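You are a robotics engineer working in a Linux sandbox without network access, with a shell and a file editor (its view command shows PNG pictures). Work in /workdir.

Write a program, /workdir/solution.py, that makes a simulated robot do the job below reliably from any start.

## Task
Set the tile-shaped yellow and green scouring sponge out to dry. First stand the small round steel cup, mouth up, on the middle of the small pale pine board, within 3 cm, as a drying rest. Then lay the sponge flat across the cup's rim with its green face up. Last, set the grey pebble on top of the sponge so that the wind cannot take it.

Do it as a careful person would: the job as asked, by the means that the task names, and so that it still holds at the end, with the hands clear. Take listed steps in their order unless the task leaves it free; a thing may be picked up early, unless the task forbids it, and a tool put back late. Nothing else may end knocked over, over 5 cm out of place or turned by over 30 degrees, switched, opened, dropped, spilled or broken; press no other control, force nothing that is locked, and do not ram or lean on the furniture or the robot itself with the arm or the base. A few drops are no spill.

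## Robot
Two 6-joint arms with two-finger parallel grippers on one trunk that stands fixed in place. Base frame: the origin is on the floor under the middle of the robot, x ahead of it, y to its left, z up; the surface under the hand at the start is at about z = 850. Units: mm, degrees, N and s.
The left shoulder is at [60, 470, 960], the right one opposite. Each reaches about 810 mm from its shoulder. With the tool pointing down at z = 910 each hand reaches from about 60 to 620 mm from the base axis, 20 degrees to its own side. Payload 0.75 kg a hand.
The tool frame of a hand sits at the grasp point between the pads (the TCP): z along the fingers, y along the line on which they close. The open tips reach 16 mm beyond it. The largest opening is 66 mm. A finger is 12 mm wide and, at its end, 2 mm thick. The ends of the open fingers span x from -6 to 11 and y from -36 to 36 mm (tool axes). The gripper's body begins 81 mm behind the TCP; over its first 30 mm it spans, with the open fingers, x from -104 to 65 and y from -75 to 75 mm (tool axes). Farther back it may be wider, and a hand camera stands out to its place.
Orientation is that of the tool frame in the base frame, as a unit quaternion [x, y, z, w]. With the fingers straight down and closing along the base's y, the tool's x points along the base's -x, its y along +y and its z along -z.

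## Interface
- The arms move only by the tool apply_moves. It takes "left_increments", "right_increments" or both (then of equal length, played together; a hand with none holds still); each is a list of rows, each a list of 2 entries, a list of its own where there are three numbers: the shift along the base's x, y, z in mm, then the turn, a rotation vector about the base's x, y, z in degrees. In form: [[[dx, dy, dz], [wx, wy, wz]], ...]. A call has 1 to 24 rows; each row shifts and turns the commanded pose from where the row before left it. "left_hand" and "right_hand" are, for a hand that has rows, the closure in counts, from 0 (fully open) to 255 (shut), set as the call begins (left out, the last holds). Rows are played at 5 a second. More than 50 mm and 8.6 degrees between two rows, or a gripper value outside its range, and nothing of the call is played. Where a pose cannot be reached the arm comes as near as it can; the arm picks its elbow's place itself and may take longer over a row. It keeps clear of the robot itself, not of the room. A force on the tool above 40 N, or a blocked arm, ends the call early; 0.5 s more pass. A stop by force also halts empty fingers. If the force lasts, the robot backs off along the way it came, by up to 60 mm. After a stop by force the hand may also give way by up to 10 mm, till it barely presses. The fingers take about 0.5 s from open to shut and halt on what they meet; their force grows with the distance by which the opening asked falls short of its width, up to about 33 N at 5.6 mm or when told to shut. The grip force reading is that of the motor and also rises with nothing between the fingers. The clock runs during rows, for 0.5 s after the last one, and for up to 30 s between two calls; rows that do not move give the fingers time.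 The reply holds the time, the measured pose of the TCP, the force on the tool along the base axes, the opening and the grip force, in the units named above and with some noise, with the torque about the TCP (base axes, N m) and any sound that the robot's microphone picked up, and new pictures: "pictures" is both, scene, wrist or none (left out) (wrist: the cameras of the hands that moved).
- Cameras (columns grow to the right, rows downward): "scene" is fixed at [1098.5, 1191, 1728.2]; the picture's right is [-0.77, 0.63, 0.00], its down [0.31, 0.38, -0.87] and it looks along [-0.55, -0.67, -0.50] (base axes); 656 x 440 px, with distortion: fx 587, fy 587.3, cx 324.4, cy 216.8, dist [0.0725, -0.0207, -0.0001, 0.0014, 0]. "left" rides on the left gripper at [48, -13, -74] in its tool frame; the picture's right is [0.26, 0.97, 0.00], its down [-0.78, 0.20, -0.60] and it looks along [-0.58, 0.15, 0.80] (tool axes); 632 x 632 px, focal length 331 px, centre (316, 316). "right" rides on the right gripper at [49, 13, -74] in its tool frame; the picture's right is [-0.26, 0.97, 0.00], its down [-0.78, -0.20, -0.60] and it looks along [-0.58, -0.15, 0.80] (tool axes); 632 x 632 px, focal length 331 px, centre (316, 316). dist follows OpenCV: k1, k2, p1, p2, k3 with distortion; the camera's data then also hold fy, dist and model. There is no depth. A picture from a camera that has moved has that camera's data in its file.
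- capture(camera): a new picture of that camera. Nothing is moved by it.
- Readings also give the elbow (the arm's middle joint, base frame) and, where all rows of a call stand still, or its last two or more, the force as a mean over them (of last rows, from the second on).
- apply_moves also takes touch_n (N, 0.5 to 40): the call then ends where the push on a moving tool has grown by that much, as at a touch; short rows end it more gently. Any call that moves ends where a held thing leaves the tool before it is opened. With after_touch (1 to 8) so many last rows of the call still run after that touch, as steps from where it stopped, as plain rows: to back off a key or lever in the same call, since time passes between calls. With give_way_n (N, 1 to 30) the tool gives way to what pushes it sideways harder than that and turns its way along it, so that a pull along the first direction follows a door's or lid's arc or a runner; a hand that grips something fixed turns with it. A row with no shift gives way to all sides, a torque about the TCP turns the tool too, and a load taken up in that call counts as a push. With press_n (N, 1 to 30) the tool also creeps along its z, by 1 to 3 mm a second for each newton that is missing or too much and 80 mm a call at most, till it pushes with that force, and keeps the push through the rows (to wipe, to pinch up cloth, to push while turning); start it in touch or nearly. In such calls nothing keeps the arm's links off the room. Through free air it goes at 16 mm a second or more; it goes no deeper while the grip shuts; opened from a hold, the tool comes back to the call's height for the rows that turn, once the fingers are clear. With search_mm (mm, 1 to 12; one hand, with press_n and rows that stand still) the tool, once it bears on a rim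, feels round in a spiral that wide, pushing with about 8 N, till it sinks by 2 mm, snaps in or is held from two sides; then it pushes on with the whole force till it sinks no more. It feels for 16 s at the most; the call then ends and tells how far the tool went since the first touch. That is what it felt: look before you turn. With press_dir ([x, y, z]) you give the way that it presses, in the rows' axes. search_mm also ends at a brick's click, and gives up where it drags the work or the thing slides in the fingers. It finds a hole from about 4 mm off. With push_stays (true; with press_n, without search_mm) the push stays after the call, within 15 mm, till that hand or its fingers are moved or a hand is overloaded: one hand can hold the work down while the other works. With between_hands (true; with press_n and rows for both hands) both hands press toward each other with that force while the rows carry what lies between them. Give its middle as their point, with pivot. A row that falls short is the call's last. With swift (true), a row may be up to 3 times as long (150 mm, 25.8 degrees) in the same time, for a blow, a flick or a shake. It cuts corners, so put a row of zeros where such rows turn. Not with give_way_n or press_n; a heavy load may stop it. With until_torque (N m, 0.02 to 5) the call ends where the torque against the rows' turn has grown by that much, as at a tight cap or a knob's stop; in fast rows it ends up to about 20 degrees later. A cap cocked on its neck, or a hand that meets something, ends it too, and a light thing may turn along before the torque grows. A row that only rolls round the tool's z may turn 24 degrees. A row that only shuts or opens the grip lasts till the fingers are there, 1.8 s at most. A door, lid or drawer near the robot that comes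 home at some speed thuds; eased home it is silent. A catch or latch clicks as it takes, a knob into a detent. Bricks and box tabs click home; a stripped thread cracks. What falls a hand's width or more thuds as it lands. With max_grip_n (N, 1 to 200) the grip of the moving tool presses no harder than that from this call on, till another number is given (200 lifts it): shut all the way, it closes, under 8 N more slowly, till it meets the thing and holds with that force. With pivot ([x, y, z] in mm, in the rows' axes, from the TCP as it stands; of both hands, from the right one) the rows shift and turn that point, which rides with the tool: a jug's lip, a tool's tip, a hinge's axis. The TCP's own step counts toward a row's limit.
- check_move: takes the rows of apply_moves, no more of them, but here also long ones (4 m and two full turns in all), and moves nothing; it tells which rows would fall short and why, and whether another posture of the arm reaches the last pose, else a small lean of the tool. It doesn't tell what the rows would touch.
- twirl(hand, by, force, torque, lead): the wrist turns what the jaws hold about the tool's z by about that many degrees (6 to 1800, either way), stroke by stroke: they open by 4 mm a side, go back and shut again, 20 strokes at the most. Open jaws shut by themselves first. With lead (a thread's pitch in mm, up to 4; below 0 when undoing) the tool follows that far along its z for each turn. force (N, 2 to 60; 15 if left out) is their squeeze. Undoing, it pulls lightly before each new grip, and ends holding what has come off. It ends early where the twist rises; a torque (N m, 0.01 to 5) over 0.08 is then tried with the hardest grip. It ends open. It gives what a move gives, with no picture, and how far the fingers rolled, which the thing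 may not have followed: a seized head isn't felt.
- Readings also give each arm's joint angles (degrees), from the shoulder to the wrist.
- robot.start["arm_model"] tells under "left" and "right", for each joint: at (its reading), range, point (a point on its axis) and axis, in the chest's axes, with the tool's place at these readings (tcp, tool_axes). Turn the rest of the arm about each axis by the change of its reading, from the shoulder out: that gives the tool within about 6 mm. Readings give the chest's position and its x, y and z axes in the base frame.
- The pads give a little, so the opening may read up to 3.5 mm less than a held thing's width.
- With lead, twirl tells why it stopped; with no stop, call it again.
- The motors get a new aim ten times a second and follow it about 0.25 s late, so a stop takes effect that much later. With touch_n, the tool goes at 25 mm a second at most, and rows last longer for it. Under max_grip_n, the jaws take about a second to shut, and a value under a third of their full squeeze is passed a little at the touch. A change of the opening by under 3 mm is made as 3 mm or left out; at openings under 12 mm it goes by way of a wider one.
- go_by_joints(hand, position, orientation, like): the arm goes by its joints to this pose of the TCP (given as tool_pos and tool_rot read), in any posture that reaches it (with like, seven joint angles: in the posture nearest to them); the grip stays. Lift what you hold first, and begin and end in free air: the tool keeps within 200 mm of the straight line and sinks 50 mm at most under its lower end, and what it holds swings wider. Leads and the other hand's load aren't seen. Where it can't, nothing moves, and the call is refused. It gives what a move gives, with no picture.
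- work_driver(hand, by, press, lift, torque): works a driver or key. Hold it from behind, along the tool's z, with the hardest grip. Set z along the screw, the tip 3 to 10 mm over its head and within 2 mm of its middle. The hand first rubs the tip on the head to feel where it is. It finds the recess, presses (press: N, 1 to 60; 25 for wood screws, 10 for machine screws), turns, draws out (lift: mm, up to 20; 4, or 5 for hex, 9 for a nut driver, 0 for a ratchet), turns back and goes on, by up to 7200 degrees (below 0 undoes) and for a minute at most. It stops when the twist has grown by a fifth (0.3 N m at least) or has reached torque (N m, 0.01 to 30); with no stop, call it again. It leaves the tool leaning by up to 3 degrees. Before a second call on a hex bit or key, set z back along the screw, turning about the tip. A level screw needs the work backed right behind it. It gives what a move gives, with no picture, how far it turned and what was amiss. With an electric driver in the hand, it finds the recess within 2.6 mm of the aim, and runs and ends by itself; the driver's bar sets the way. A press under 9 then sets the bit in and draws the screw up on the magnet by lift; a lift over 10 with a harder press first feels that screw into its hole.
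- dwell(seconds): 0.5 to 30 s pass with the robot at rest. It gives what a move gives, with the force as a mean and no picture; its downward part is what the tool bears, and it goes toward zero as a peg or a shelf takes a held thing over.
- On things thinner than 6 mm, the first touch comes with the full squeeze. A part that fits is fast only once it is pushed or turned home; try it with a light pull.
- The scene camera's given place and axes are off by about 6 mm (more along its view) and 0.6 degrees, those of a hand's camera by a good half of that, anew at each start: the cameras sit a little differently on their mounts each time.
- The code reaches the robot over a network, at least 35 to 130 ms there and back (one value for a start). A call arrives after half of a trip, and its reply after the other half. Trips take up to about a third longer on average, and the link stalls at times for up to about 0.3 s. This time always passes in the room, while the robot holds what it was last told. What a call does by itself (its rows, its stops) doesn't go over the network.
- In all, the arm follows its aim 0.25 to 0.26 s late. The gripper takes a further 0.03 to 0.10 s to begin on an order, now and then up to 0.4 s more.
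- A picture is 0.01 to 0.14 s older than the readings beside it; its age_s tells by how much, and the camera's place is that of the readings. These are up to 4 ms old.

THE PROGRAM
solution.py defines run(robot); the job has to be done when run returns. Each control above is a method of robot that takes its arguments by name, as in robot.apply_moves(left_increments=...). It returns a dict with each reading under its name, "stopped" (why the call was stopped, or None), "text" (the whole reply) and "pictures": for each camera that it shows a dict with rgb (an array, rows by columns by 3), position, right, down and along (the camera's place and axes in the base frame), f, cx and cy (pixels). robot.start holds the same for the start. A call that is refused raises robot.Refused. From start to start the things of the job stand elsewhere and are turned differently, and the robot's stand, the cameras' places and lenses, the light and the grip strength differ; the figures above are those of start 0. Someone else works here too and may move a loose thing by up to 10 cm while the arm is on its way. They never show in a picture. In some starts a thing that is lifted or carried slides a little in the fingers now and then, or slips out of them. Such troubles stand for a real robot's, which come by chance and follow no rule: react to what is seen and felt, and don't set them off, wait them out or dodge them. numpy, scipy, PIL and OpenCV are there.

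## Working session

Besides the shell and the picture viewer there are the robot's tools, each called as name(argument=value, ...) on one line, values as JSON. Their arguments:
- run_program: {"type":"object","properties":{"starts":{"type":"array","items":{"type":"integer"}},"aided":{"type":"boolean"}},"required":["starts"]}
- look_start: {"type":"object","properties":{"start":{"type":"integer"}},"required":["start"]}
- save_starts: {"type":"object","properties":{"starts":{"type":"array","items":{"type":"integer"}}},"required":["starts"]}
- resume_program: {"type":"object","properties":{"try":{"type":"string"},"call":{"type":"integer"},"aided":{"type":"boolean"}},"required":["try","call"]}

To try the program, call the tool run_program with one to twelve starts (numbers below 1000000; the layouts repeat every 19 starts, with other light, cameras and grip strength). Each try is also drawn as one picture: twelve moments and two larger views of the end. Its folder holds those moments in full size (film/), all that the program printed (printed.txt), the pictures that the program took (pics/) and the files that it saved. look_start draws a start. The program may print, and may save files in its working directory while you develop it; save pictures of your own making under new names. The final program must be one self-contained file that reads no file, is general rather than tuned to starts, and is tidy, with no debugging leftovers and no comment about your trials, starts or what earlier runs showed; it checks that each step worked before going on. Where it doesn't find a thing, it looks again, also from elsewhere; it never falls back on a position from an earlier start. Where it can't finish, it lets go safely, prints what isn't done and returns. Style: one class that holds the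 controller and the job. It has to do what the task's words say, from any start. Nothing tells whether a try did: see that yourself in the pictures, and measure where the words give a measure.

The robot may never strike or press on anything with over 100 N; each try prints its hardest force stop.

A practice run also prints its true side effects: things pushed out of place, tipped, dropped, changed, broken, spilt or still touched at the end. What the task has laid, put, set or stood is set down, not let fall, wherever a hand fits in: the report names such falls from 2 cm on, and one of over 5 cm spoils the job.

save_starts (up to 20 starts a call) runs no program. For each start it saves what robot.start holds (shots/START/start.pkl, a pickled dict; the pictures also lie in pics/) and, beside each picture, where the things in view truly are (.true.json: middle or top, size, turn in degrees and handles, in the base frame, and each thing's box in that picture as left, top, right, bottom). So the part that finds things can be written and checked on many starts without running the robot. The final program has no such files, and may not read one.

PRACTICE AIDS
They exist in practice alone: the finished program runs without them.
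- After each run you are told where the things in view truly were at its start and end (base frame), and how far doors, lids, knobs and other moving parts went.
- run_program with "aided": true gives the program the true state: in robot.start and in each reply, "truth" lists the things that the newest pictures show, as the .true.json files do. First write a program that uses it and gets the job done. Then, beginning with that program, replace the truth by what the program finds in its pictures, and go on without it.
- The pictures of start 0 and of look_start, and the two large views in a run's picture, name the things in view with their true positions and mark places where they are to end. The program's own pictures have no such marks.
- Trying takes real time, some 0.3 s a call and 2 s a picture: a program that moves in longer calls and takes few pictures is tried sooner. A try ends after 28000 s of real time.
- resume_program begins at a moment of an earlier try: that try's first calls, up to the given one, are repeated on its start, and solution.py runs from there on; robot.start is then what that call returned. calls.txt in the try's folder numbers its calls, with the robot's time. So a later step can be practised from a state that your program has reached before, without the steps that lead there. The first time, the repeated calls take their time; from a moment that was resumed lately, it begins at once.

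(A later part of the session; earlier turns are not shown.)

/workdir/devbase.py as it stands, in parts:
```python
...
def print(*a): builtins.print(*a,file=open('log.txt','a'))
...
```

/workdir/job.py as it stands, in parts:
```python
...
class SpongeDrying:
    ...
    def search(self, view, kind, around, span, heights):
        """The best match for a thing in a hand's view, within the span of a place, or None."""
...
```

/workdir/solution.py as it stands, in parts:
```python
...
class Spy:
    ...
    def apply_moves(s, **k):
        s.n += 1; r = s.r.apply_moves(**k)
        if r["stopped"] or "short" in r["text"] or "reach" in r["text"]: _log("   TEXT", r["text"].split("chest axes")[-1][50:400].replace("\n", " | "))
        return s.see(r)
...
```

View /workdir/runs/047_start423/film.png

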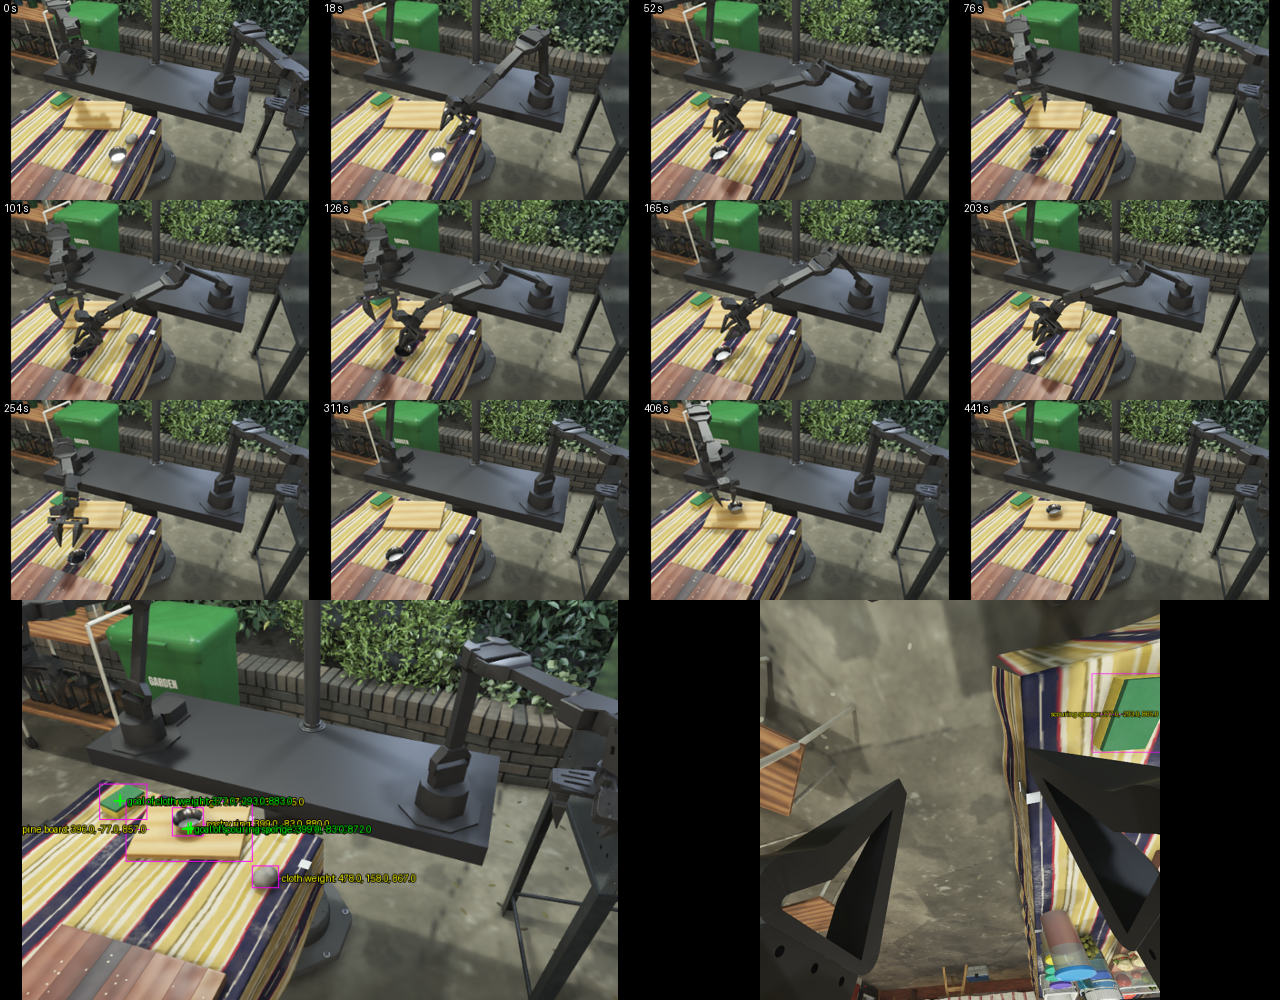

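```bash
cd /workdir && python - <<'E'
import glob,re,numpy as np
L=[]
for f in glob.glob('runs/02[6-9]_*/log.txt')+glob.glob('runs/03[01]_*/log.txt'):
    for l in open(f):
        m=re.search(r'at \[(.*?)\] lag \[(.*?)\]',l)
        if m:
            p=np.array(m[1].split(),float)
            if min(np.linalg.norm(p-[320,720,1070]),np.linalg.norm(p-[300,-520,1070]))<14: L.append(np.array(m[2].split(),float))
print(len(L)); print(np.percentile(L,[0,1,50,99,100],axis=0))
E
grep " r by" runs/047_start423/log.txt | cut -c1-120 | head -14
cat vis.py job.py > solution.py && cat >> solution.py <<'E'
def run(robot):
    s = robot.start; print(s["left_joint angles"], s["left_tool_pos"], s["left_tool_rot"], s["right_joint angles"])
    if "arm_model" in s: print(s["arm_model"]["left"]["range"])
    r = robot.go_by_joints(hand="left", position=[320, 720, 1100], orientation=[0, 1, 0, 0], like=[-49.7, 2.9, 0.0, 80.5, 0.0, 98.7, -49.8])
    print(r["left_joint angles"], r["left_tool_pos"], r["left_tool_rot"], r["stopped"], r["time"] - s["time"], r["text"][-200:])
    r = robot.apply_moves(left_increments=[[[0, 0, 0], [0, 0, 0]]] * 2); print(r["left_tool_pos"])
E
```

```text
366
[[-28.8    -6.7   -41.6  ]
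 [-23.99   -3.275 -33.95 ]
 [ -2.      0.8    -3.85 ]
 [  5.      9.6    10.24 ]
 [  6.     10.8    12.1  ]]
      #2 r by [ -18.6 -365.    47.9] at [ 299.  -519.5 1085.1] lag [ 1.  -0.5 -0.1] w 66.0 reach 408 F 11
      #3 r by [  1.   -0.5 -15.1] at [ 302.  -520.9 1073.6] lag [-1.   0.4 -3.7] w 66.0 reach 399 F 11
      #49 r by [252.5 460.3 -68. ] at [553.7 -63.9 999. ] lag [-0.2  3.7  2.9] w 66.0 reach 581 F 32
      #51 r by [ 18.7 -19.6 -14.6] at [570.9 -78.  960.1] lag [ 1.3 -1.7 27.1] w 66.0 reach 561 F 33
      #52 r by [ 1.5 -5.5 24.3] at [573.6 -82.4 982.4] lag [ 0.  -2.8 29.1] w 66.0 reach 561 F 16
      #54 r by [-51.1  20.3   0. ] at [524.7 -64.1 987.6] lag [-2.2 -0.8 23.9] w 66.0 reach 552 F 26
      #56 r by [28.4  4.3  0. ] at [ 548.9  -60.9 1008.4] lag [2.  0.3 3.1] w 66.0 reach 576 F 32
      #57 r by [  4.2   1.1 -19.1] at [552.5 -59.9 988.7] lag [2.5 0.5 3.7] w 66.0 reach 577 F 32
      #112 r by [-272.2 -441.6   90.1] at [ 303.8 -518.8 1093.9] lag [-21.   17.8 -11.4] w 66.0 reach 411 F 13
      #113 r by [ -3.8  -1.2 -23.9] at [ 298.7 -520.9 1071.3] lag [-19.7  18.7 -12.7] w 66.0 reach 393 F 16
      #168 r by [256.3 447.5 -73.6] at [551.5 -77.7 992.8] lag [-16.2  23.   -7.8] w 66.0 reach 552 F 23
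      #170 r by [-251.5 -442.3   92.2] at [ 304.  -514.3 1088.1] lag [-20.2  17.3 -10.9] w 66.0 reach 406 F 9
      #171 r by [ -4.   -5.7 -18.1] at [ 298.8 -521.6 1073. ] lag [-19.   18.9 -13.9] w 66.0 reach 395 F 14
      #178 r by [259.3 445.4 -69.4] at [555.3 -79.3 998.2] lag [-16.1  22.   -8.6] w 66.0 reach 554 F 27
```

resume_program(try="047_start426", call=148, aided=true)

```text
start 426: the program ran to its end; ended at 194 s after 2 calls; force stops 0; side effects: none; picture: runs/048_start426/film.png
truly, at the start (base frame, mm): pastry ring middle [495.0, 188.0, 865.0], turned -17.0 degrees; pine board middle [438.0, -95.0, 857.0], turned 110.0 degrees; scouring sponge middle [341.0, -327.0, 865.0]; cloth weight middle [340.0, 181.0, 867.0], turned -111.0 degrees
truly, at the end (base frame, mm): pastry ring middle [609.0, -4.0, 865.0], turned -34.0 degrees; pine board middle [438.0, -95.0, 857.0], turned 110.0 degrees; scouring sponge middle [341.0, -327.0, 865.0]; cloth weight middle [340.0, 181.0, 867.0], turned -111.0 degrees
[-47.6, 1.6, 0.0, 85.1, -172.6, -94.6, 133.7] [323.5, 720.4, 1077.8] [-0.007, 0.998, -0.052, 0.04] [-12.0, -21.3, 0.0, 110.0, 0.2, 91.7, -12.2]
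[[-175.0, 175.0], [-104.0, 70.0], [0.0, 0.0], [2.0, 178.0], [-175.0, 175.0], [-105.0, 126.0], [-175.0, 175.0]]
[-43.7, 0.6, 0.0, 82.5, 0.2, 97.2, -43.8] [320.4, 717.9, 1095.5] [0.0, 1.0, -0.003, 0.0] None 5.700000000000017 0
right_joint angles: [-12.0, -21.3, 0.0, 110.0, 0.2, 91.7, -12.2]
right_elbow: [8.0, -458.8, 1260.8]
chest position: [0.1, -0.1, 959.9]
chest axes: [[1.0, 0.0, 0.0], [0.0, 1.0, 0.0], [0.0, 0.0, 1.0]]
[319.9, 718.4, 1096.2]
```

```bash
cd /workdir && ls && wc -l job.py vis.py && cat job.py
```

```text
a1.py
a2.py
a3.py
a4.py
a4.txt
a5.py
a6.py
a7.py
a8.py
a9.py
aided1.py
b1.py
b2.py
b3.py
b4.py
b5.pkl
b5.py
b6.py
b7.py
brief.sh
c1.py
c2.pkl
c2.py
c3.py
c4.py
crops.py
devbase.py
devtail.py
e1.py
e2.py
ends.py
ex2.py
f1.pkl
f1.py
f2.py
fartail.py
final_a.py
final_b.py
final_c.py
g1.py
h1.py
h2.py
h3.py
job.py
job_v1.py
job_v2.py
job_v3.py
job_v4.py
job_v5.py
job_v6.py
job_v7.py
k1.py
k2.py
k3.py
kin.py
laydata.py
layrun.py
laytail.py
lib.py
ly.py
m1.py
m2.py
m3.py
m4.py
m5.py
mis.py
mont.py
moved.py
n1.pkl
n1.py
n2.py
n3.py
n4.py
p1.py
pick.py
pics
r1.py
runs
s1.pkl
s1.py
s2.py
shots
show.py
sol_dev.py
solution.py
start0
summ.py
t1.pkl
t1.py
t2.py
t3.py
t4.py
t5.py
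t6.py
t7.py
tp.pkl
truepose.py
v1.py
vis.py
vis_old.py
vis_v6.py
vis_v7.py
w1.py
  832 job.py
  516 vis.py
 1348 total


# ---------------------------------------------------------------- grips and their cost

STACK = ["cup", "sponge", "pebble"]
STEPS = ["the cup does not stand on the board's middle", "the sponge does not lie across the cup",
         "the pebble does not lie on the sponge"]
OFF_CENTRE = {"cup": 18.0, "sponge": 15.0, "pebble": 20.0}
LEVEL = 14.0
ROUNDS = 20

HANDS = ("left", "right")
UPPER_ARM, FOREARM, WRIST_TO_TCP = 306.0, 300.0, 200.0
WRIST_REACH, EASY_REACH = 590.0, 555.0
SAG = 20.0
PARK = {"left": np.array([320.0, 720.0, 1070.0]), "right": np.array([300.0, -520.0, 1070.0])}
DETOUR_COST = 25.0

FULL_OPENING = 66.0
CUP_OPENING = 46.0
GRIP_FORCE = {"cup": 25.0, "sponge": 7.0, "pebble": 25.0}
HELD_WIDTH = {"cup": (0.4, 16.0), "sponge": (25.0, 58.0), "pebble": (30.0, 62.0)}
TIP_HEIGHT = {"cup": 7.0, "sponge": 10.0, "pebble": 6.0}
RADIUS = {"cup": 37.0, "sponge": 52.0, "pebble": 30.0}
THICKNESS = {"cup": 31.0, "sponge": 30.0, "pebble": 35.0}
CLEARANCE = {"cup": 32.0, "sponge": 28.0, "pebble": 22.0}
DROOP = {"cup": 26.0, "sponge": 18.0, "pebble": 18.0}
FEEL = {"cup": 16.0, "sponge": 6.0, "pebble": 14.0}
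BEST_TILT = {"cup": 20.0, "sponge": 32.0, "pebble": 15.0}
MOST_TILT = {"cup": 55, "sponge": 45, "pebble": 45}

# Points on the underside of the fingers and of the gripper's body, in the tool frame.
GRIPPER = np.vstack([grid([-6, 11], [-36, 36], [16]).reshape(-1, 3),
                     grid([-14, 16], [-51, 51], [-20]).reshape(-1, 3),
                     grid([-25, 25], [-66, 66], [-50]).reshape(-1, 3),
                     grid([-104, -60, -20, 25, 65], [-75, -38, 0, 38, 75], [-81]).reshape(-1, 3),
                     grid([65], [-75, -38, 0, 38, 75], [-111, -150]).reshape(-1, 3)])


def tool_axes(heading, tilt):
    """The tool leaning from straight down toward the heading, its fingers closing across that heading."""
    side, along = way(heading + 90), way(heading) * np.sin(np.radians(tilt)) - UP * np.cos(np.radians(tilt))
    return np.c_[np.cross(side, along), side, along]


def tilting(normal):
    """The least turn that takes the vertical to the normal."""
    return turn(unit(np.cross(UP, normal)) * slant(normal))


def slant(normal):
    return np.degrees(np.arccos(np.clip(normal[2], -1, 1)))


def nearest_turn(heading, wanted):
    """The heading or its opposite, whichever is nearer to the wanted one."""
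    return wanted + (heading - wanted + 90) % 180 - 90


def overtilt(tilt):
    """How much flatter the tool lies than a full-depth grip allows; only a far cup calls for that."""
    return max(0, tilt - 45)


def grip_pose(kind, target, heading, tilt, side):
    """Where the tool takes a thing: the cup by its wall on one side, the others across their width."""
    axes = tool_axes(heading, tilt)
    up = TIP_HEIGHT[kind] + 0.8 * overtilt(tilt) - axes[2] @ [8, 0, 16] - PLACE_HEIGHT[kind]
    ahead = {"cup": -0.08 * tilt, "sponge": -22.0, "pebble": 3 - up * np.tan(np.radians(tilt))}[kind]
    offset = way(heading) * ahead + way(heading + 90) * side * (RIM_RADIUS - 2.5) + UP * up
    lean = tilting(target.axes[:, 2])
    return target.place + lean @ offset, lean @ axes


# ---------------------------------------------------------------- the controller and the job

class SpongeDrying:
    """Looks, plans, carries and checks until cup, sponge and pebble are stacked on the board.

    The arm's readings are some degrees and millimetres off, so every grip and every placing is aimed
    from the picture of the hand that makes it. A step that goes wrong raises RuntimeError, after which
    the hands clear away and the job goes on from what is then seen.
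    """

    def __init__(self, robot):
        self.robot = robot
        self.now = dict(robot.start)
        chest = np.array(self.now["chest position"])
        self.shoulder = {hand: chest + self.now["arm_model"][hand]["point"][1] for hand in HANDS}
        self.aim = {hand: self.tcp(hand) for hand in HANDS}
        self.easy_reach = {hand: EASY_REACH for hand in HANDS}
        self.lean = {hand: np.eye(3) for hand in HANDS}
        self.camera = {hand: self.camera_in_tool(hand, robot.start["pictures"][hand]) for hand in HANDS}
        self.whites = {camera: [] for camera in (*HANDS, "scene")}
        self.scene = None
        self.scene_shift = np.zeros(3)
        self.board = None
        self.known = {}
        self.held = None
        self.rest = None
        self.may_have_tipped = set()

    # ------------------------------------------------------------ moving

    def tcp(self, hand):
        return np.array(self.now[hand + "_tool_pos"], float)

    def lag(self, hand):
        """How far the soft arm trails the place that it has been sent to."""
        return self.aim[hand] - self.tcp(hand)

    def width(self, hand):
        return self.now[hand + "_grip_width"]

    def read_axes(self, hand):
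        return Rotation.from_quat(self.now[hand + "_tool_rot"]).as_matrix()

    def to_wrist(self, hand, tcp, axes):
        return tcp - WRIST_TO_TCP * axes[:, 2] - self.shoulder[hand]

    def swivel(self, hand):
        return turn(UP * heading_of(self.to_wrist(hand, self.tcp(hand), self.read_axes(hand))))

    def axes(self, hand):
        """The tool's axes, corrected by the lean that the pictures have shown."""
        swivel = self.swivel(hand)
        return swivel @ self.lean[hand] @ swivel.T @ self.read_axes(hand)

    def play(self, hand, rows, **options):
        """Play rows, keeping track of the aim and watching for stops and for the loss of the load."""
        for first in range(0, len(rows), 24):
            some = rows[first:first + 24]
            self.now.update(self.robot.apply_moves(**{hand + "_increments": some}, **options))
            stop = self.now["stopped"]
            shifts = np.array(some, float)[:, 0]
            short = re.search(r"out of reach.*?row (\d+).*?short by ([\d.]+)", self.now["text"])
            if short:
                shifts = shifts[:int(short[1])]
                shifts[-1] -= unit(shifts[-1]) * float(short[2])
            self.aim[hand] = self.tcp(hand) if stop else self.aim[hand] + shifts.sum(0)
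            if self.held and not self.grips(self.held.hand, self.held.kind):
                kind, place = self.held.kind, self.held_pose().place
                self.known[kind], self.held = thing(np.r_[place[:2], self.support_height(place) + PLACE_HEIGHT[kind]]), None
                self.may_have_tipped.add(kind)
                raise RuntimeError(f"the {kind} slipped out of the fingers")
            if stop and "left the tool" not in stop:
                self.easy_reach[hand] -= 20
                raise RuntimeError(f"the {hand} hand was {stop}")
            if stop or short:
                return

    def shift(self, hand, shift, rotvec=np.zeros(3)):
        """Shift and turn the tool's aim, easing in and out."""
        pace, spin = (14, 3.5) if self.held else (30, 5.5)
        progress = np.linspace(0, 1, 2 + int(max(np.linalg.norm(shift) / pace, np.linalg.norm(rotvec) / spin)))
        shares = np.r_[np.diff(progress ** 2 * (3 - 2 * progress)), 0]
        self.play(hand, [[(shift * share).tolist(), (rotvec * share).tolist()] for share in shares])

    def step(self, hand, place, axes=None):
        """Move by what is missing between the measured pose and the wanted one, short of straightening the arm."""
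        for _ in range(3):
            rotvec = np.zeros(3) if axes is None else rotvec_of(axes @ self.axes(hand).T)
            wrist = self.to_wrist(hand, place + self.lag(hand), turn(rotvec) @ self.read_axes(hand))
            goal = place - way(heading_of(wrist)) * max(0, np.linalg.norm(wrist) - WRIST_REACH)
            self.shift(hand, goal - self.tcp(hand), rotvec)
            if np.linalg.norm(self.lag(hand)) > 55:
                self.shift(hand, -self.lag(hand))
                break
            if np.linalg.norm(goal - self.tcp(hand)) < 55:
                return
        raise RuntimeError(f"the {hand} hand does not get where it is sent")

    def reach(self, hand, place, axes, across=6.0, high=8.0):
        """Step until the tool is within the tolerances, in plan and in height."""
        for _ in range(5):
            missing = place - self.tcp(hand)
            askew = np.linalg.norm(rotvec_of(axes @ self.axes(hand).T))
            if np.linalg.norm(missing[:2]) < across and abs(missing[2]) < high and askew < max(1.5, across):
                return
            if abs(missing[2]) < high:
                missing[2] = 0
            self.step(hand, self.tcp(hand) + missing, axes)

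    def glide(self, hand, place, axes, across, high):
        """Reach a pose by a way that does not dip: the first step aims high, as the tool sags where a joint turns back."""
        self.step(hand, place + UP * np.clip(SAG - self.lag(hand)[2], 0, SAG), axes)
        self.reach(hand, place, axes, across, high)

    def rise(self, hand, height):
        """Go straight up to at least about that height."""
        start = self.tcp(hand)
        for _ in range(4):
            if self.tcp(hand)[2] > height - 4:
                return
            slack = np.clip(12 - self.lag(hand)[2], 0, 20)
            self.step(hand, np.r_[start[:2], height + slack])

    def travel(self, hand, place, axes):
        """Take the empty hand to a pose, clear of the things on the way."""
        clear = max([TABLE_Z + 40] + [each.place[2] + 20 for each in self.known.values()]) + 35
        self.rise(hand, min(clear, place[2]))
        if apart(place, self.tcp(hand)) > 120:
            self.step(hand, np.r_[place[:2], max(place[2], clear) + 15], axes)
        self.reach(hand, place, axes, 10, 12)

    def lower(self, hand, place, axes, feel=0.0):
        """Sink to a place in ever shorter steps, correcting sideways; with `feel`, that much farther or until it bears."""
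        stalled = 0.0
        for _ in range(24):
            height = self.tcp(hand)[2]
            left = height - place[2] + feel
            if left < 1.2:
                return
            drop = min(left, max(4.0, 0.45 * (height - place[2])))
            slack = np.clip((self.lag(hand)[2] - 5) / 2, 0, 8)
            self.step(hand, np.r_[place[:2], height - drop - slack], axes)
            short = drop - (height - self.tcp(hand)[2])
            pressing = short > 0.55 * drop and self.lag(hand)[2] < -6 and height < place[2] + 14
            stalled = stalled + short if pressing else 0.0
            if stalled > (5 if feel else 10) or self.lag(hand)[2] < -34:
                self.shift(hand, UP * max(stalled, 5))
                return

    def set_fingers(self, hand, opening, force=200):
        """Send the fingers to an opening and wait until they have come to rest."""
        count = int(round(255 * (1 - opening / FULL_OPENING)))
        for _ in range(5):
            before = self.width(hand)
            self.play(hand, [[[0, 0, 0], [0, 0, 0]]] * 4, max_grip_n=force, **{hand + "_hand": count})
            if min(abs(self.width(hand) - before), abs(self.width(hand) - opening)) < 1.5:
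                return

    def grips(self, hand, kind):
        return HELD_WIDTH[kind][0] < self.width(hand) < HELD_WIDTH[kind][1]

    def open_and_rise(self, hand):
        """Open the fingers, only partly if one may be in the cup, and draw them out upward."""
        self.set_fingers(hand, FULL_OPENING if self.width(hand) > 20 else 30)
        self.rise(hand, self.tcp(hand)[2] + 45)

    def park(self, *hands):
        for hand in hands:
            if np.linalg.norm(self.tcp(hand) - PARK[hand]) > 40:
                self.travel(hand, PARK[hand], tool_axes(0, 0))
            if self.width(hand) < FULL_OPENING - 2:
                self.set_fingers(hand, FULL_OPENING)

    # ------------------------------------------------------------ looking

    def camera_in_tool(self, hand, picture):
        axes = self.read_axes(hand)
        return SimpleNamespace(place=(picture["position"] - self.tcp(hand)) @ axes, shift=np.zeros(3),
                               axes=np.array([picture["right"], picture["down"], picture["along"]]) @ axes,
                               brightest=picture["rgb"], pictures=0)

    def capture(self, camera):
        return self.robot.capture(camera=camera)["pictures"][camera]

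    def hand_view(self, hand, as_read=False):
        """A new picture of the hand's camera, with the fingers masked out."""
        picture, camera = self.capture(hand), self.camera[hand]
        if self.width(hand) > FULL_OPENING - 0.5 and camera.pictures < 8:
            camera.brightest = np.maximum(camera.brightest, picture["rgb"])
            camera.pictures += 1
            camera.shift = mount_shift(make_view({**picture, "rgb": camera.brightest}, camera.place, camera.axes), FULL_OPENING)
        view = make_view(picture, camera.place + camera.shift, camera.axes)
        for side in (-1, 1):
            hide(view, finger_points(self.width(hand), side), 4)
        axes = self.read_axes(hand) if as_read else self.axes(hand)
        view.place, view.axes = self.tcp(hand) + axes @ view.place, view.axes @ axes.T
        balance(view, self.whites[hand])
        return view

    def support_height(self, place):
        return TABLE_Z + BOARD[2] * (beyond_board(self.board, place) < 0)

    def cup_is_covered(self):
        return {"cup", "sponge"} <= self.known.keys() and apart(self.known["cup"].place, self.known["sponge"].place) < 55

    def search(self, view, kind, around, span, heights):
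        """The best match for a thing in a hand's view, within the span of a place, or None."""
        if kind == "sponge":
            found = [each for each in sponge_candidates(view, np.mean(heights), 25, 10) if each.score > 0.75]
        else:
            steps = np.arange(-span, span + 1, 3.0)
            guesses = round_candidates(view, kind, grid(steps + around[0], steps + around[1], heights))
            fits = [(guess, fit_round(view, kind, guess, 20, 10)) for guess in guesses[:2] if guess.score > 0.38]
            found = [fit for guess, fit in fits if guess.score * fit.score > (0.42 if kind == "cup" else 0.3)]
        if kind == "pebble" and "cup" in self.known and not self.cup_is_covered():
< truncated lines 397-633 >
...  best = join(takes, puts, None)
        if best.cost > DETOUR_COST:
            for spot, yaw in product(self.free_spots(kind), [0] if kind == "cup" else range(-60, 91, 30)):
                there = self.grip_options(kind, lifted(spot), headings(yaw)[:2], [kind])
                plan = join(takes, there, spot)
                plan.cost += 0 if goal is None else DETOUR_COST + join(there, puts, None).cost
                best = min(best, plan, key=lambda each: each.cost)
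        return best if best.cost < np.inf else None

    # ------------------------------------------------------------ carrying

    def take(self, plan):
        """Come down on the thing, looking again on the way, and grip it."""
        hand, kind = plan.hand, plan.kind

        def pose(back=3 * overtilt(plan.tilt)):
            """The grip's pose; for a look with the tool lying flat, drawn back to keep the thing in view."""
            seen = self.known[kind]
            heading = nearest_turn(heading_of(seen.axes[:, 0]), plan.take) if kind == "sponge" else plan.take
            place, axes = grip_pose(kind, seen, heading, plan.tilt, plan.side)
            return place - way(heading) * back, axes

        def look():
            self.sight(self.hand_view(hand), hand, kind)
            return pose()

        place, axes = pose()
        self.travel(hand, place + UP * 90 - way(plan.take) * 25, axes)
        place, axes = look()
        if kind == "cup":
            self.set_fingers(hand, CUP_OPENING)
        self.reach(hand, place + UP * 58, axes, 4, 8)
        place, axes = look()
        self.lower(hand, place + UP * 36, axes)
        for _ in range(4):
            place, axes = look()
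            off = place - self.tcp(hand)
            if abs(off @ axes[:, 1]) < (1.2 if kind == "sponge" else 3) and apart(place, self.tcp(hand)) < 5:
                break
            self.reach(hand, np.r_[place[:2], max(self.tcp(hand)[2] - 1, place[2] + 30)], axes, 1.2, 5)
        place, axes = pose(back=0)
        self.lower(hand, place, axes)
        if self.tcp(hand)[2] > place[2] + 8:
            raise RuntimeError(f"the fingers do not get round the {kind}")
        self.set_fingers(hand, 0, GRIP_FORCE[kind])
        if not self.grips(hand, kind):
            raise RuntimeError(f"the grip missed the {kind}")
        self.may_have_tipped.discard(kind)
        seen, axes = self.known.pop(kind), self.axes(hand)
        in_tool = (seen.place - self.tcp(hand)) @ axes
        in_tool[1] = (seen.place - place) @ axes[:, 1]
        self.held = SimpleNamespace(hand=hand, kind=kind, tilt=plan.tilt, place=in_tool, axes=axes.T @ seen.axes,
                                    origin=seen, origin_heading=heading_of(axes[:, 1]) - 90)

    def held_pose(self):
        axes = self.axes(self.held.hand)
        return thing(self.tcp(self.held.hand) + axes @ self.held.place, axes @ self.held.axes)

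    def put_pose(self, spot, heading):
        """The tool's pose that has the held thing level on the spot."""
        axes = tool_axes(heading, self.held.tilt)
        axes = tilting(axes @ self.held.axes[:, 2]).T @ axes
        return spot + UP * PLACE_HEIGHT[self.held.kind] - axes @ self.held.place, axes

    def carry(self, place, axes):
        """Lift the held thing just clear of all on its way, and take it to above a pose."""
        hand, kind = self.held.hand, self.held.kind
        start, first = self.tcp(hand), self.axes(hand)
        rotvec = rotvec_of(axes @ first.T)
        hang = start[2] - self.held_pose().place[2] + PLACE_HEIGHT[kind]
        underside = grid([-1, 0, 1], [-1, 0, 1], [0]).reshape(-1, 3) * 0.8 * RADIUS[kind] - UP * PLACE_HEIGHT[kind]
        body = np.vstack([GRIPPER, self.held.place + underside @ self.held.axes.T])

        def along(share, height):
            return np.r_[(start + (place - start) * share)[:2], height], turn(rotvec * share) @ first

        def clear_height(share):
            tcp, turned = along(share, 0)
            near_board = beyond_board(self.board, tcp + turned @ self.held.place) < RADIUS[kind] + 25
            touching = max(TABLE_Z + BOARD[2] * near_board + hang, start[2] * (share == 0))
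            height = max(touching + CLEARANCE[kind], (place[2] + 22) * (share == 1))
            while self.room_around(tcp + UP * height + body @ turned.T, ["board"]) < 22:
                height += 4
            return height

        shares = np.linspace(0, 1, 2 + int(max(apart(place, start) / 14, np.linalg.norm(rotvec) / 5)))
        heights = maximum_filter([clear_height(share) for share in shares], 3)
        done = 0
        while done < len(shares) - 1:
            height = heights[done:done + 2].max()
            done += np.cumprod(heights[done + 1:done + 10] < height + 5).sum()
            self.rise(hand, height)
            self.step(hand, *along(shares[done], max(height, self.tcp(hand)[2] - 8)))

    def view_past_held(self):
        view, held = self.hand_view(self.held.hand), self.held_pose()
        if self.held.kind == "sponge":
            hide(view, sponge_corners(held, SPONGE[2]), 12)
        else:
            hide(view, outline("pebble", held.place, held.axes, view.place, 24), 36)
        return view

    def vantage(self, view, kind, heading, doubt):
        """A pose near the put pose from which the load hides little of the thing below, even if that is off by the doubt."""
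        hand, believed = self.held.hand, self.known[kind].place
        ring = believed + np.array([way(angle) for angle in range(0, 360, 15)]) * RADIUS[kind]
        points = ring + way(heading) * np.array([-doubt, 0, doubt])[:, None, None]
        here, turned = self.tcp(hand), self.axes(hand)
        place, level = self.put_pose(believed, heading)

        def option(ahead, up, pitch):
            tcp, axes = place + way(heading) * ahead + UP * up, turn(way(heading - 90) * pitch) @ level
            in_view = sample(view.free, project(view, here + (points - tcp) @ axes @ turned.T)).mean()
            return np.hypot(ahead, up) + 1.5 * pitch + 3 * self.posture_cost(hand, tcp, axes) - 40 * doubt * in_view, tcp, axes

        options = [option(*each) for each in product(range(-30, 41, 5), range(35, 96, 10), (0, 5, 10, 15))]
        return min(options, key=lambda each: each[0])[1:]

    def sight_below(self, kind, heading):
        """Find the thing that the load is to lie on, from a clearer vantage each time that fails."""
        hand, view, doubt = self.held.hand, self.view_past_held(), 8
        for _ in range(3):
            believed = self.known[kind].place
            self.glide(hand, *self.vantage(view, kind, heading, doubt), 5, 6)
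            view = self.view_past_held()
            seen = self.find_again(view, kind, 24)
            if seen is None:
                doubt *= 2
            elif np.linalg.norm(self.note(view, hand, kind, seen).place - believed) < 10:
                break
        if seen is None:
            raise RuntimeError(f"the {kind} is no longer where it was")
        return self.known[kind].place

    def put(self, spot, heading, onto=None):
        """Set the held thing down on a spot, or on another thing as the hand sees it, and let go.

        On another thing it is not pressed home, so that the fingertips stay clear of that thing as they open.
        """
        hand = self.held.hand
        self.carry(*self.put_pose(spot + UP * 10 * bool(onto), heading))
        place, axes = self.put_pose(self.sight_below(onto, heading) + UP * 2.5 if onto else spot, heading)
        self.reach(hand, np.r_[place[:2], max(self.tcp(hand)[2], place[2] + 22)], axes, 4, 25)
        self.lower(hand, place, axes, feel=0 if onto else FEEL[self.held.kind])
        if self.tcp(hand)[2] > place[2] + DROOP[self.held.kind]:
            raise RuntimeError(f"something is in the {self.held.kind}'s way")
        self.let_go()

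    def let_go(self):
        hand, kind = self.held.hand, self.held.kind
        self.known[kind], self.held = self.held_pose(), None
        self.open_and_rise(hand)

    def tip_cup_upright(self, cup):
        """Tip the lying cup onto its base by a slow nudge at the top of its rim."""
        hand, mouth = self.nearer_hand(cup.place), way(heading_of(cup.axes[:, 2]))
        bearing = heading_of(cup.place - self.shoulder[hand])
        tips = cup.place + UP * 19 + mouth * np.arange(55, -21, -15)[:, None]

        def cost(tilt):
            axes = tool_axes(bearing, tilt)
            return max(self.posture_cost(hand, tip - 16 * axes[:, 2], axes) for tip in (*tips, tips[0] + UP * 50)) + tilt / 10

        axes = tool_axes(bearing, min(range(45, -1, -5), key=cost))
        first, *others = tips - 16 * axes[:, 2]
        self.known["cup"] = thing(cup.place - mouth * 38)
        self.set_fingers(hand, 0, 10)
        self.reach(hand, first + UP * 50, axes)
        self.lower(hand, first, axes)
        for place in others:
            self.step(hand, place, axes)
        self.rise(hand, first[2] + 50)
        self.set_fingers(hand, FULL_OPENING)

    def bring(self, kind, aside=False):
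        """Find a thing and carry it to its place in the stack, to a spot on the way there, or aside."""
        onto = None if kind == "cup" else STACK[STACK.index(kind) - 1]

        def goal():
            return None if aside else self.known[onto].place if onto else self.board.place

        plan = self.plan(kind, goal()) if kind in self.known else None
        looker = self.locate(kind, plan and plan.hand)
        if kind == "cup" and not self.tie_scene(self.known[kind], 35):
            self.survey()
            self.tie_scene(self.known[kind], 60)
        for _ in range(2):
            plan = self.plan(kind, goal())
            if plan is None:
                raise RuntimeError(f"no hand can carry the {kind}")
            if plan.hand == looker:
                break
            looker = plan.hand
            if not self.look_for(looker, kind, self.known[kind].place):
                raise RuntimeError(f"the {looker} hand does not see the {kind}")
        self.take(plan)
        if kind == "cup":
            self.tie_scene(self.held.origin, 25)
        if plan.spot is None:
            self.put(goal(), plan.put, onto)
        else:
            self.put(plan.spot, plan.put)

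    def recover(self):
        """After a mishap: put a load back, or failing that down where it is, and free the fingers."""
        def put_back():
            if self.held:
                self.put(self.held.origin.place - UP * PLACE_HEIGHT[self.held.kind], self.held.origin_heading)

        def put_down():
            if self.held:
                hand, place = self.held.hand, self.held_pose().place
                gap = place[2] - PLACE_HEIGHT[self.held.kind] - self.support_height(place)
                self.lower(hand, self.tcp(hand) - UP * gap, self.axes(hand), feel=10)

        def free_fingers():
            if self.held:
                self.let_go()
            for hand in HANDS:
                if self.tcp(hand)[2] < TABLE_Z + 120:
                    self.open_and_rise(hand)

        for remedy in (put_back, put_back, put_down, free_fingers):
            try:
                remedy()
            except (RuntimeError, self.robot.Refused) as trouble:
                print("While clearing up:", trouble)

    # ------------------------------------------------------------ the job

    def look_at_stack(self):
        """Sightings of the things at the board's middle, always by one hand and as it reads, so that they compare."""
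        near = [kind for kind in STACK if kind in self.known and apart(self.known[kind].place, self.board.place) < 80]
        seen = {}
        for aside in (0, 45):
            missing = [kind for kind in near if kind not in seen and not (kind == "cup" and "sponge" in seen and self.cup_is_covered())]
            if not missing:
                break
            hand = self.nearer_hand(self.board.place)
            bearing = heading_of(self.board.place - self.shoulder[hand])
            self.go_over(hand, self.board.place + UP * 45 + way(bearing + 90) * aside)
            view = self.hand_view(hand, as_read=True)
            for kind in reversed(near):
                if kind in missing and not (kind == "cup" and "sponge" in seen and self.cup_is_covered()):
                    found = self.find_again(view, kind, 45)
                    if found:
                        seen[kind] = self.known[kind] = found
                if kind == "pebble" and kind in seen:
                    hide(view, outline(kind, seen[kind].place, seen[kind].axes, view.place, 24), 8)
        return seen

    def count_steps(self):
        """Look at everything anew, and tell how many of the three steps hold."""
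        def rests_on(kind, upper, lower, slack=0):
            level = slant(upper.axes[:, 2]) < LEVEL
            at_height = kind == "cup" or abs(upper.place[2] - lower.place[2] - PLACE_HEIGHT[kind]) < 15
            return level and at_height and apart(upper.place, lower.place) < OFF_CENTRE[kind] + slack

        seen = self.look_at_stack()
        self.survey()
        cup, sponge, pebble = (seen.get(kind) for kind in STACK)
        if cup:
            self.tie_scene(cup, 60)
            self.rest = cup
        elif not (sponge and self.cup_is_covered()):
            self.rest = None
        for kind in STACK:
            if kind not in seen and not (kind == "cup" and self.cup_is_covered() and sponge):
                self.take_lead(kind)
        if not (self.rest and rests_on("cup", self.rest, self.board, slack=0 if cup else 8)):
            return 0
        if cup:
            return 1
        if not rests_on("sponge", sponge, self.rest, slack=4 if pebble else 0):
            return 0
        return 3 if pebble and rests_on("pebble", pebble, sponge) else 2

    def do_step(self, step):
        """Bring the step's thing, unless a later one has to be cleared out of its way first."""
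        kind = STACK[step]
        for other in reversed(STACK[step + 1:]):
            if other not in self.known:
                continue
            place = self.known[other].place
            on_it = kind in self.known and apart(place, self.known[kind].place) < 55
            if on_it or apart(place, self.board.place) < RADIUS[kind] + RADIUS[other]:
                return self.bring(other, aside=True)
        return self.bring(kind)

    def run(self):
        done = 0
        for rounds_left in range(ROUNDS, -1, -1):
            try:
                done = self.count_steps()
                if done == len(STACK):
                    print("Done: the cup stands on the board, the sponge lies across it and the pebble on top.")
                    return
                if rounds_left:
                    self.do_step(done)
            except (RuntimeError, self.robot.Refused) as trouble:
                print("Mishap:", trouble)
                self.recover()
        print("Not done:", "; ".join(STEPS[done:]))


def run(robot):
    SpongeDrying(robot).run()
```

```bash
cd /workdir && sed -n 268,512p job.py
```

```text
            hide(view, finger_points(self.width(hand), side), 4)
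        axes = self.read_axes(hand) if as_read else self.axes(hand)
        view.place, view.axes = self.tcp(hand) + axes @ view.place, view.axes @ axes.T
        balance(view, self.whites[hand])
        return view

    def support_height(self, place):
        return TABLE_Z + BOARD[2] * (beyond_board(self.board, place) < 0)

    def cup_is_covered(self):
        return {"cup", "sponge"} <= self.known.keys() and apart(self.known["cup"].place, self.known["sponge"].place) < 55

    def search(self, view, kind, around, span, heights):
        """The best match for a thing in a hand's view, within the span of a place, or None."""
        if kind == "sponge":
            found = [each for each in sponge_candidates(view, np.mean(heights), 25, 10) if each.score > 0.75]
        else:
            steps = np.arange(-span, span + 1, 3.0)
            guesses = round_candidates(view, kind, grid(steps + around[0], steps + around[1], heights))
            fits = [(guess, fit_round(view, kind, guess, 20, 10)) for guess in guesses[:2] if guess.score > 0.38]
            found = [fit for guess, fit in fits if guess.score * fit.score > (0.42 if kind == "cup" else 0.3)]
        if kind == "pebble" and "cup" in self.known and not self.cup_is_covered():
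            found = [each for each in found if apart(each.place, self.known["cup"].place) > 45]
        found = [each for each in found if apart(each.place, around) < 1.5 * span and in_work_area(each.place)
                 and min(heights) - 25 < each.place[2] < max(heights) + 25]
        return found[0] if found else None

    def follow(self, view, kind, guess):
        """A thing's pose from a near guess, or None if it is not there."""
        if kind == "sponge":
            found = follow_sponge(view, guess, 15, 10)
            return found if found.score > 0.7 and np.linalg.norm(found.place - guess.place) < 25 else None
        field = edge_field(view, 2.0 * pixels_per_mm(view, guess.place))
        steps = np.arange(-14, 15, 2.0)
        places = guess.place + grid(steps, steps, [-6, 0, 6] if kind == "cup" else [0]).reshape(-1, 3)
        scores = round_scores(view, field, kind, places, guess.axes)
        if scores.max() < (0.25 if kind == "cup" else 0.14):
            return None
        found = fit_round(view, kind, thing(places[scores.argmax()], guess.axes), 10 if kind == "cup" else 5, 5)
        in_view = sample(view.free, project(view, outline(kind, found.place, found.axes, view.place, 32))).mean()
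        fits = found.score > max(0.25, (0.73 if kind == "cup" else 0.5) * in_view)
        return found if fits and cloth_within(view, kind, found) < 0.2 else None

    def find_again(self, view, kind, span):
        guess = self.known[kind]
        return self.follow(view, kind, guess) or self.search(view, kind, guess.place, span, guess.place[2] + np.arange(-24, 13, 12))

    def sight(self, view, hand, kind):
        """Find a known thing near where it was, and remember it."""
        seen = self.find_again(view, kind, 24)
        if seen is None:
            raise RuntimeError(f"the {kind} is no longer where it was")
        return self.note(view, hand, kind, seen)

    def note(self, view, hand, kind, seen):
        """Remember a sighting. A sponge, or a whole rim seen from aside, that looks about level shows how the hand leans."""
        swivel, tcp = self.swivel(hand), self.tcp(hand)
        righting = tilting(seen.axes[:, 2]).T
        lean = swivel.T @ righting @ swivel @ self.lean[hand]
        vague_rim = kind == "cup" and (seen.score < 0.75 or slant(unit(view.place - seen.place)) < 25)
        if kind == "pebble" or (vague_rim and slant(seen.axes[:, 2]) < 10):
            seen = thing(seen.place, righting @ seen.axes)
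        elif slant(lean[:, 2]) < 9:
            self.lean[hand] = lean
            seen = thing(tcp + righting @ (seen.place - tcp), righting @ seen.axes)
        self.known[kind] = seen
        return seen

    def look_pose(self, hand, place):
        """The most upright pose in reach from which the hand's camera has the place in full view, or None."""
        heading = heading_of(place - self.shoulder[hand])
        for tilt, back in ((0, 30), (10, 30), (20, 20), (30, 20), (35, 40), (35, 90)):
            axes = tool_axes(heading, tilt)
            tcp = place - 125 * axes[:, 2] - way(heading) * back
            if self.posture_cost(hand, tcp + UP * 20, axes) < np.inf:
                return tcp, axes
        return None

    def go_over(self, hand, place):
        pose = self.look_pose(hand, place)
        if pose is None:
            raise RuntimeError(f"the {hand} hand cannot look that far")
        self.park(*set(HANDS) - {hand})
        self.travel(hand, *pose)

    def look_for(self, hand, kind, around):
        """Look down on a place with one hand and search its surroundings."""
        self.go_over(hand, around)
        view, lowest = self.hand_view(hand), TABLE_Z + PLACE_HEIGHT[kind]
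        seen = self.search(view, kind, around, 135, np.arange(lowest - 12, max(lowest, around[2]) + 30, 15))
        if seen and kind == "pebble" and apart(seen.place, self.board.place) > 80:
            height = np.clip(seen.place[2], *(self.support_height(seen.place) + PLACE_HEIGHT[kind] + np.array([-9, 6])))
            seen.place = on_plane(view, project(view, seen.place), height)
        return seen and self.note(view, hand, kind, seen)

    def look_for_lying_cup(self, hand, around):
        """The cup on its side near a place, if a second look bears it out and there is room to stand it up; else None."""
        target, span, earlier = around, 120, []
        for next_toward_mouth in (-30, 40, -30, 0):
            steps = np.arange(-span, span + 1, 4.0)
            middles = grid(steps + around[0], steps + around[1], [LYING_HEIGHT]).reshape(-1, 3)
            for kind in self.known.keys() - {"cup"}:
                middles = middles[apart(middles, self.known[kind].place) > RADIUS[kind] + 10]
            if not len(middles) or self.look_pose(hand, target) is None:
                break
            self.go_over(hand, target)
            view = self.hand_view(hand)
            cup = find_lying_cup(view, middles + UP * self.support_height(middles)[:, None])
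            mouth = way(heading_of(cup.axes[:, 2]))
            backing = max([0.3] + [each.score for each in earlier if each.axes[:, 2] @ mouth > 0.8])
            if earlier and cup.score + backing > 0.92:
                standing = self.search(view, "cup", cup.place, 30, cup.place[2] + np.array([-12, 0, 12]))
                return None if standing or beyond_table(view, cup.place - mouth * 52 - UP * LYING_HEIGHT) else cup
            if cup.score < 0.38 or not in_work_area(cup.place):
                break
            hand, around, span, earlier = self.nearer_hand(cup.place), cup.place, 24, [*earlier, cup]
            target = around + mouth * next_toward_mouth + way(heading_of(around - self.shoulder[hand])) * 20
        return None

    def survey(self):
        """With the hands out of the way, take a scene picture and find the board in it."""
        self.park(*HANDS)
        for _ in range(3):
            self.scene = make_view(self.capture("scene"))
            balance(self.scene, self.whites["scene"])
            board = find_board(self.scene)
            if board:
                self.board = thing(board.place + self.scene_shift, board.axes)
                return
        raise RuntimeError("the board is not in sight")

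    def scene_candidates(self, kind):
        """Matches in the scene picture for a thing on the table or the board, as the hands would place them."""
        height, eye = TABLE_Z + PLACE_HEIGHT[kind], self.scene.place
        if kind == "sponge":
            found = sponge_candidates(self.scene, height, 0.5, 0.3)
        else:
            found = round_candidates(self.scene, kind, grid(np.arange(*WORK_AREA[0], 3), np.arange(*WORK_AREA[1], 3), [height]))
        for each in found:
            on_board = each.place + (eye - each.place) * BOARD[2] / (eye[2] - height) + self.scene_shift
            each.place = on_board if beyond_board(self.board, on_board) < 0 else each.place + self.scene_shift
        if kind == "pebble" and "cup" in self.known:
            found = [each for each in found if apart(each.place, self.known["cup"].place) > 45]
        return [each for each in found if each.score > 0.33]

    def take_lead(self, kind):
        """Update a thing's place from the scene picture; a weak match far from the last sighting does not count."""
        for each in self.scene_candidates(kind):
            if kind not in self.known or each.score > 0.5 or apart(each.place, self.known[kind].place) < 130:
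                self.known[kind] = each
                return

    def tie_scene(self, cup, within):
        """Learn how the scene camera's places differ from a hand's, from the cup as both see it."""
        for each in self.scene_candidates("cup"):
            if apart(each.place, cup.place) < within:
                change = (cup.place - each.place) * [1, 1, 0]
                self.scene_shift = self.scene_shift + change
                self.board.place = self.board.place + change
                return True
        return False

    def nearer_hand(self, place):
        return min(HANDS, key=lambda hand: apart(place, self.shoulder[hand]))

    def locate(self, kind, hand):
        """Find a thing with a hand's camera: where it was last seen, by the scene picture, or all over the table."""
        def leads():
            if kind in self.known:
                yield self.known[kind].place
            self.survey()
            yield from (each.place for each in self.scene_candidates(kind)[:3])
            yield from grid([400, 590], [270, 90, -90, -290], [TABLE_Z + PLACE_HEIGHT[kind]]).reshape(-1, 3)

        for place in leads():
            pose = hand and self.look_pose(hand, place)
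            looker = hand if pose and slant(-pose[1][:, 2]) < 25 else self.nearer_hand(place)
            if self.look_pose(looker, place) is None:
                continue
            lying = kind == "cup" and kind in self.may_have_tipped and self.look_for_lying_cup(looker, place)
            if lying:
                self.tip_cup_upright(lying)
                place, looker = self.known[kind].place, self.nearer_hand(lying.place)
            if self.look_for(looker, kind, place):
                return looker
        self.known.pop(kind, None)
        self.may_have_tipped.add(kind)
        raise RuntimeError(f"the {kind} is not to be found")

    # ------------------------------------------------------------ planning

    def posture_cost(self, hand, tcp, axes):
        """How awkward a pose is for the arm: stretched, with a straight or turned-over wrist, or twisted."""
        wrist = self.to_wrist(hand, tcp, axes)
        reach, bearing = np.linalg.norm(wrist), heading_of(wrist)
        twist = abs((heading_of(axes[:, 1]) - 90 - bearing + 180) % 360 - 180)
        if reach > WRIST_REACH or twist > 130:
            return np.inf
        pitch = np.arcsin(wrist[2] / reach) - np.arccos((FOREARM ** 2 + reach ** 2 - UPPER_ARM ** 2) / (2 * FOREARM * reach))
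        bend = np.degrees(np.arccos(np.clip(axes[:, 2] @ (way(bearing) * np.cos(pitch) + UP * np.sin(pitch)), -1, 1)))
        under = axes[:, 2] @ (way(bearing) * np.sin(pitch) - UP * np.cos(pitch))
        stretch = max(0, reach - self.easy_reach[hand])
        return (stretch / 7) ** 2 + max(0, 25 - bend) * 0.6 + max(0, -under) * 60 + (twist / 45) ** 2

    def room_around(self, points, ignore):
        """The least gap between the points and the things, the board included, that are not to be ignored."""
        gaps = [np.maximum(apart(points, each.place) - RADIUS[kind],
                           points[:, 2] - (each.place[2] - PLACE_HEIGHT[kind] + THICKNESS[kind])).min()
                for kind, each in self.known.items() if kind not in ignore]
        if "board" not in ignore:
            gaps.append(np.maximum(beyond_board(self.board, points), points[:, 2] - self.board.place[2]).min() + 10)
        return min(gaps, default=np.inf)

    def grip_options(self, kind, target, headings, ignore):
        """For each hand, tilt and side, the cost and the heading of the best grip on a thing so placed."""
        options, ignore = {}, ignore + ["board"] * int(beyond_board(self.board, target.place) < 0)
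        for hand, tilt, side in product(HANDS, range(0, MOST_TILT[kind] + 1, 5), (-1, 1) if kind == "cup" else (0,)):
            bearing = heading_of(target.place - self.shoulder[hand])
            for heading, cost in headings or [(bearing + off, 0) for off in (0, -20, 20, -45, 45)]:
                tcp, axes = grip_pose(kind, target, heading, tilt, side)
                above = tcp + UP * 50 - way(bearing) * 8
                cost += overtilt(tilt) + max(self.posture_cost(hand, place, axes) for place in (tcp, above))
                if cost < options.get((hand, tilt, side), (np.inf,))[0]:
                    cost += max(0, 25 - self.room_around(tcp + GRIPPER @ axes.T, ignore)) ** 2 / 10
                    options[hand, tilt, side] = min(options.get((hand, tilt, side), (np.inf,)), (cost, heading))
        return options

    def free_spots(self, kind):
        """Places on the board, and on the table between the arms, where a thing may be set down for a while."""
        edge = BOARD[:2] / 2 - 40
        on_board = self.board.place + grid(*(np.linspace(-each, each, 3) for each in edge), [0]).reshape(-1, 3) @ self.board.axes.T
        on_table = grid([380, 440, 500], np.arange(-210, 211, 60), [TABLE_Z]).reshape(-1, 3)
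        spots = [*on_board, *(spot for spot in on_table if beyond_board(self.board, spot) > RADIUS[kind] + 15)]
        taken = [(each.place, RADIUS[other]) for other, each in self.known.items() if other != kind]
        taken += [(self.board.place, RADIUS["cup"])] * (kind != "cup")
        return [spot for spot in spots if all(apart(spot, place) > RADIUS[kind] + radius + 12 for place, radius in taken)]

    def plan(self, kind, goal):
        """Choose hand and grip for taking a thing to its goal, or to a spot on the way if that is too awkward.

        Without a goal, the thing is only set aside. Gives None if no hand can do it.
        """
        def headings(yaw):
            offsets = {"cup": [], "sponge": [0], "pebble": [0, -15, 15, -30, 30, -55, 55]}[kind]
            return [(yaw + half + off, (off / 12) ** 2 + 100 * (abs(off) > 30)) for off in offsets for half in (0, 180)]
```

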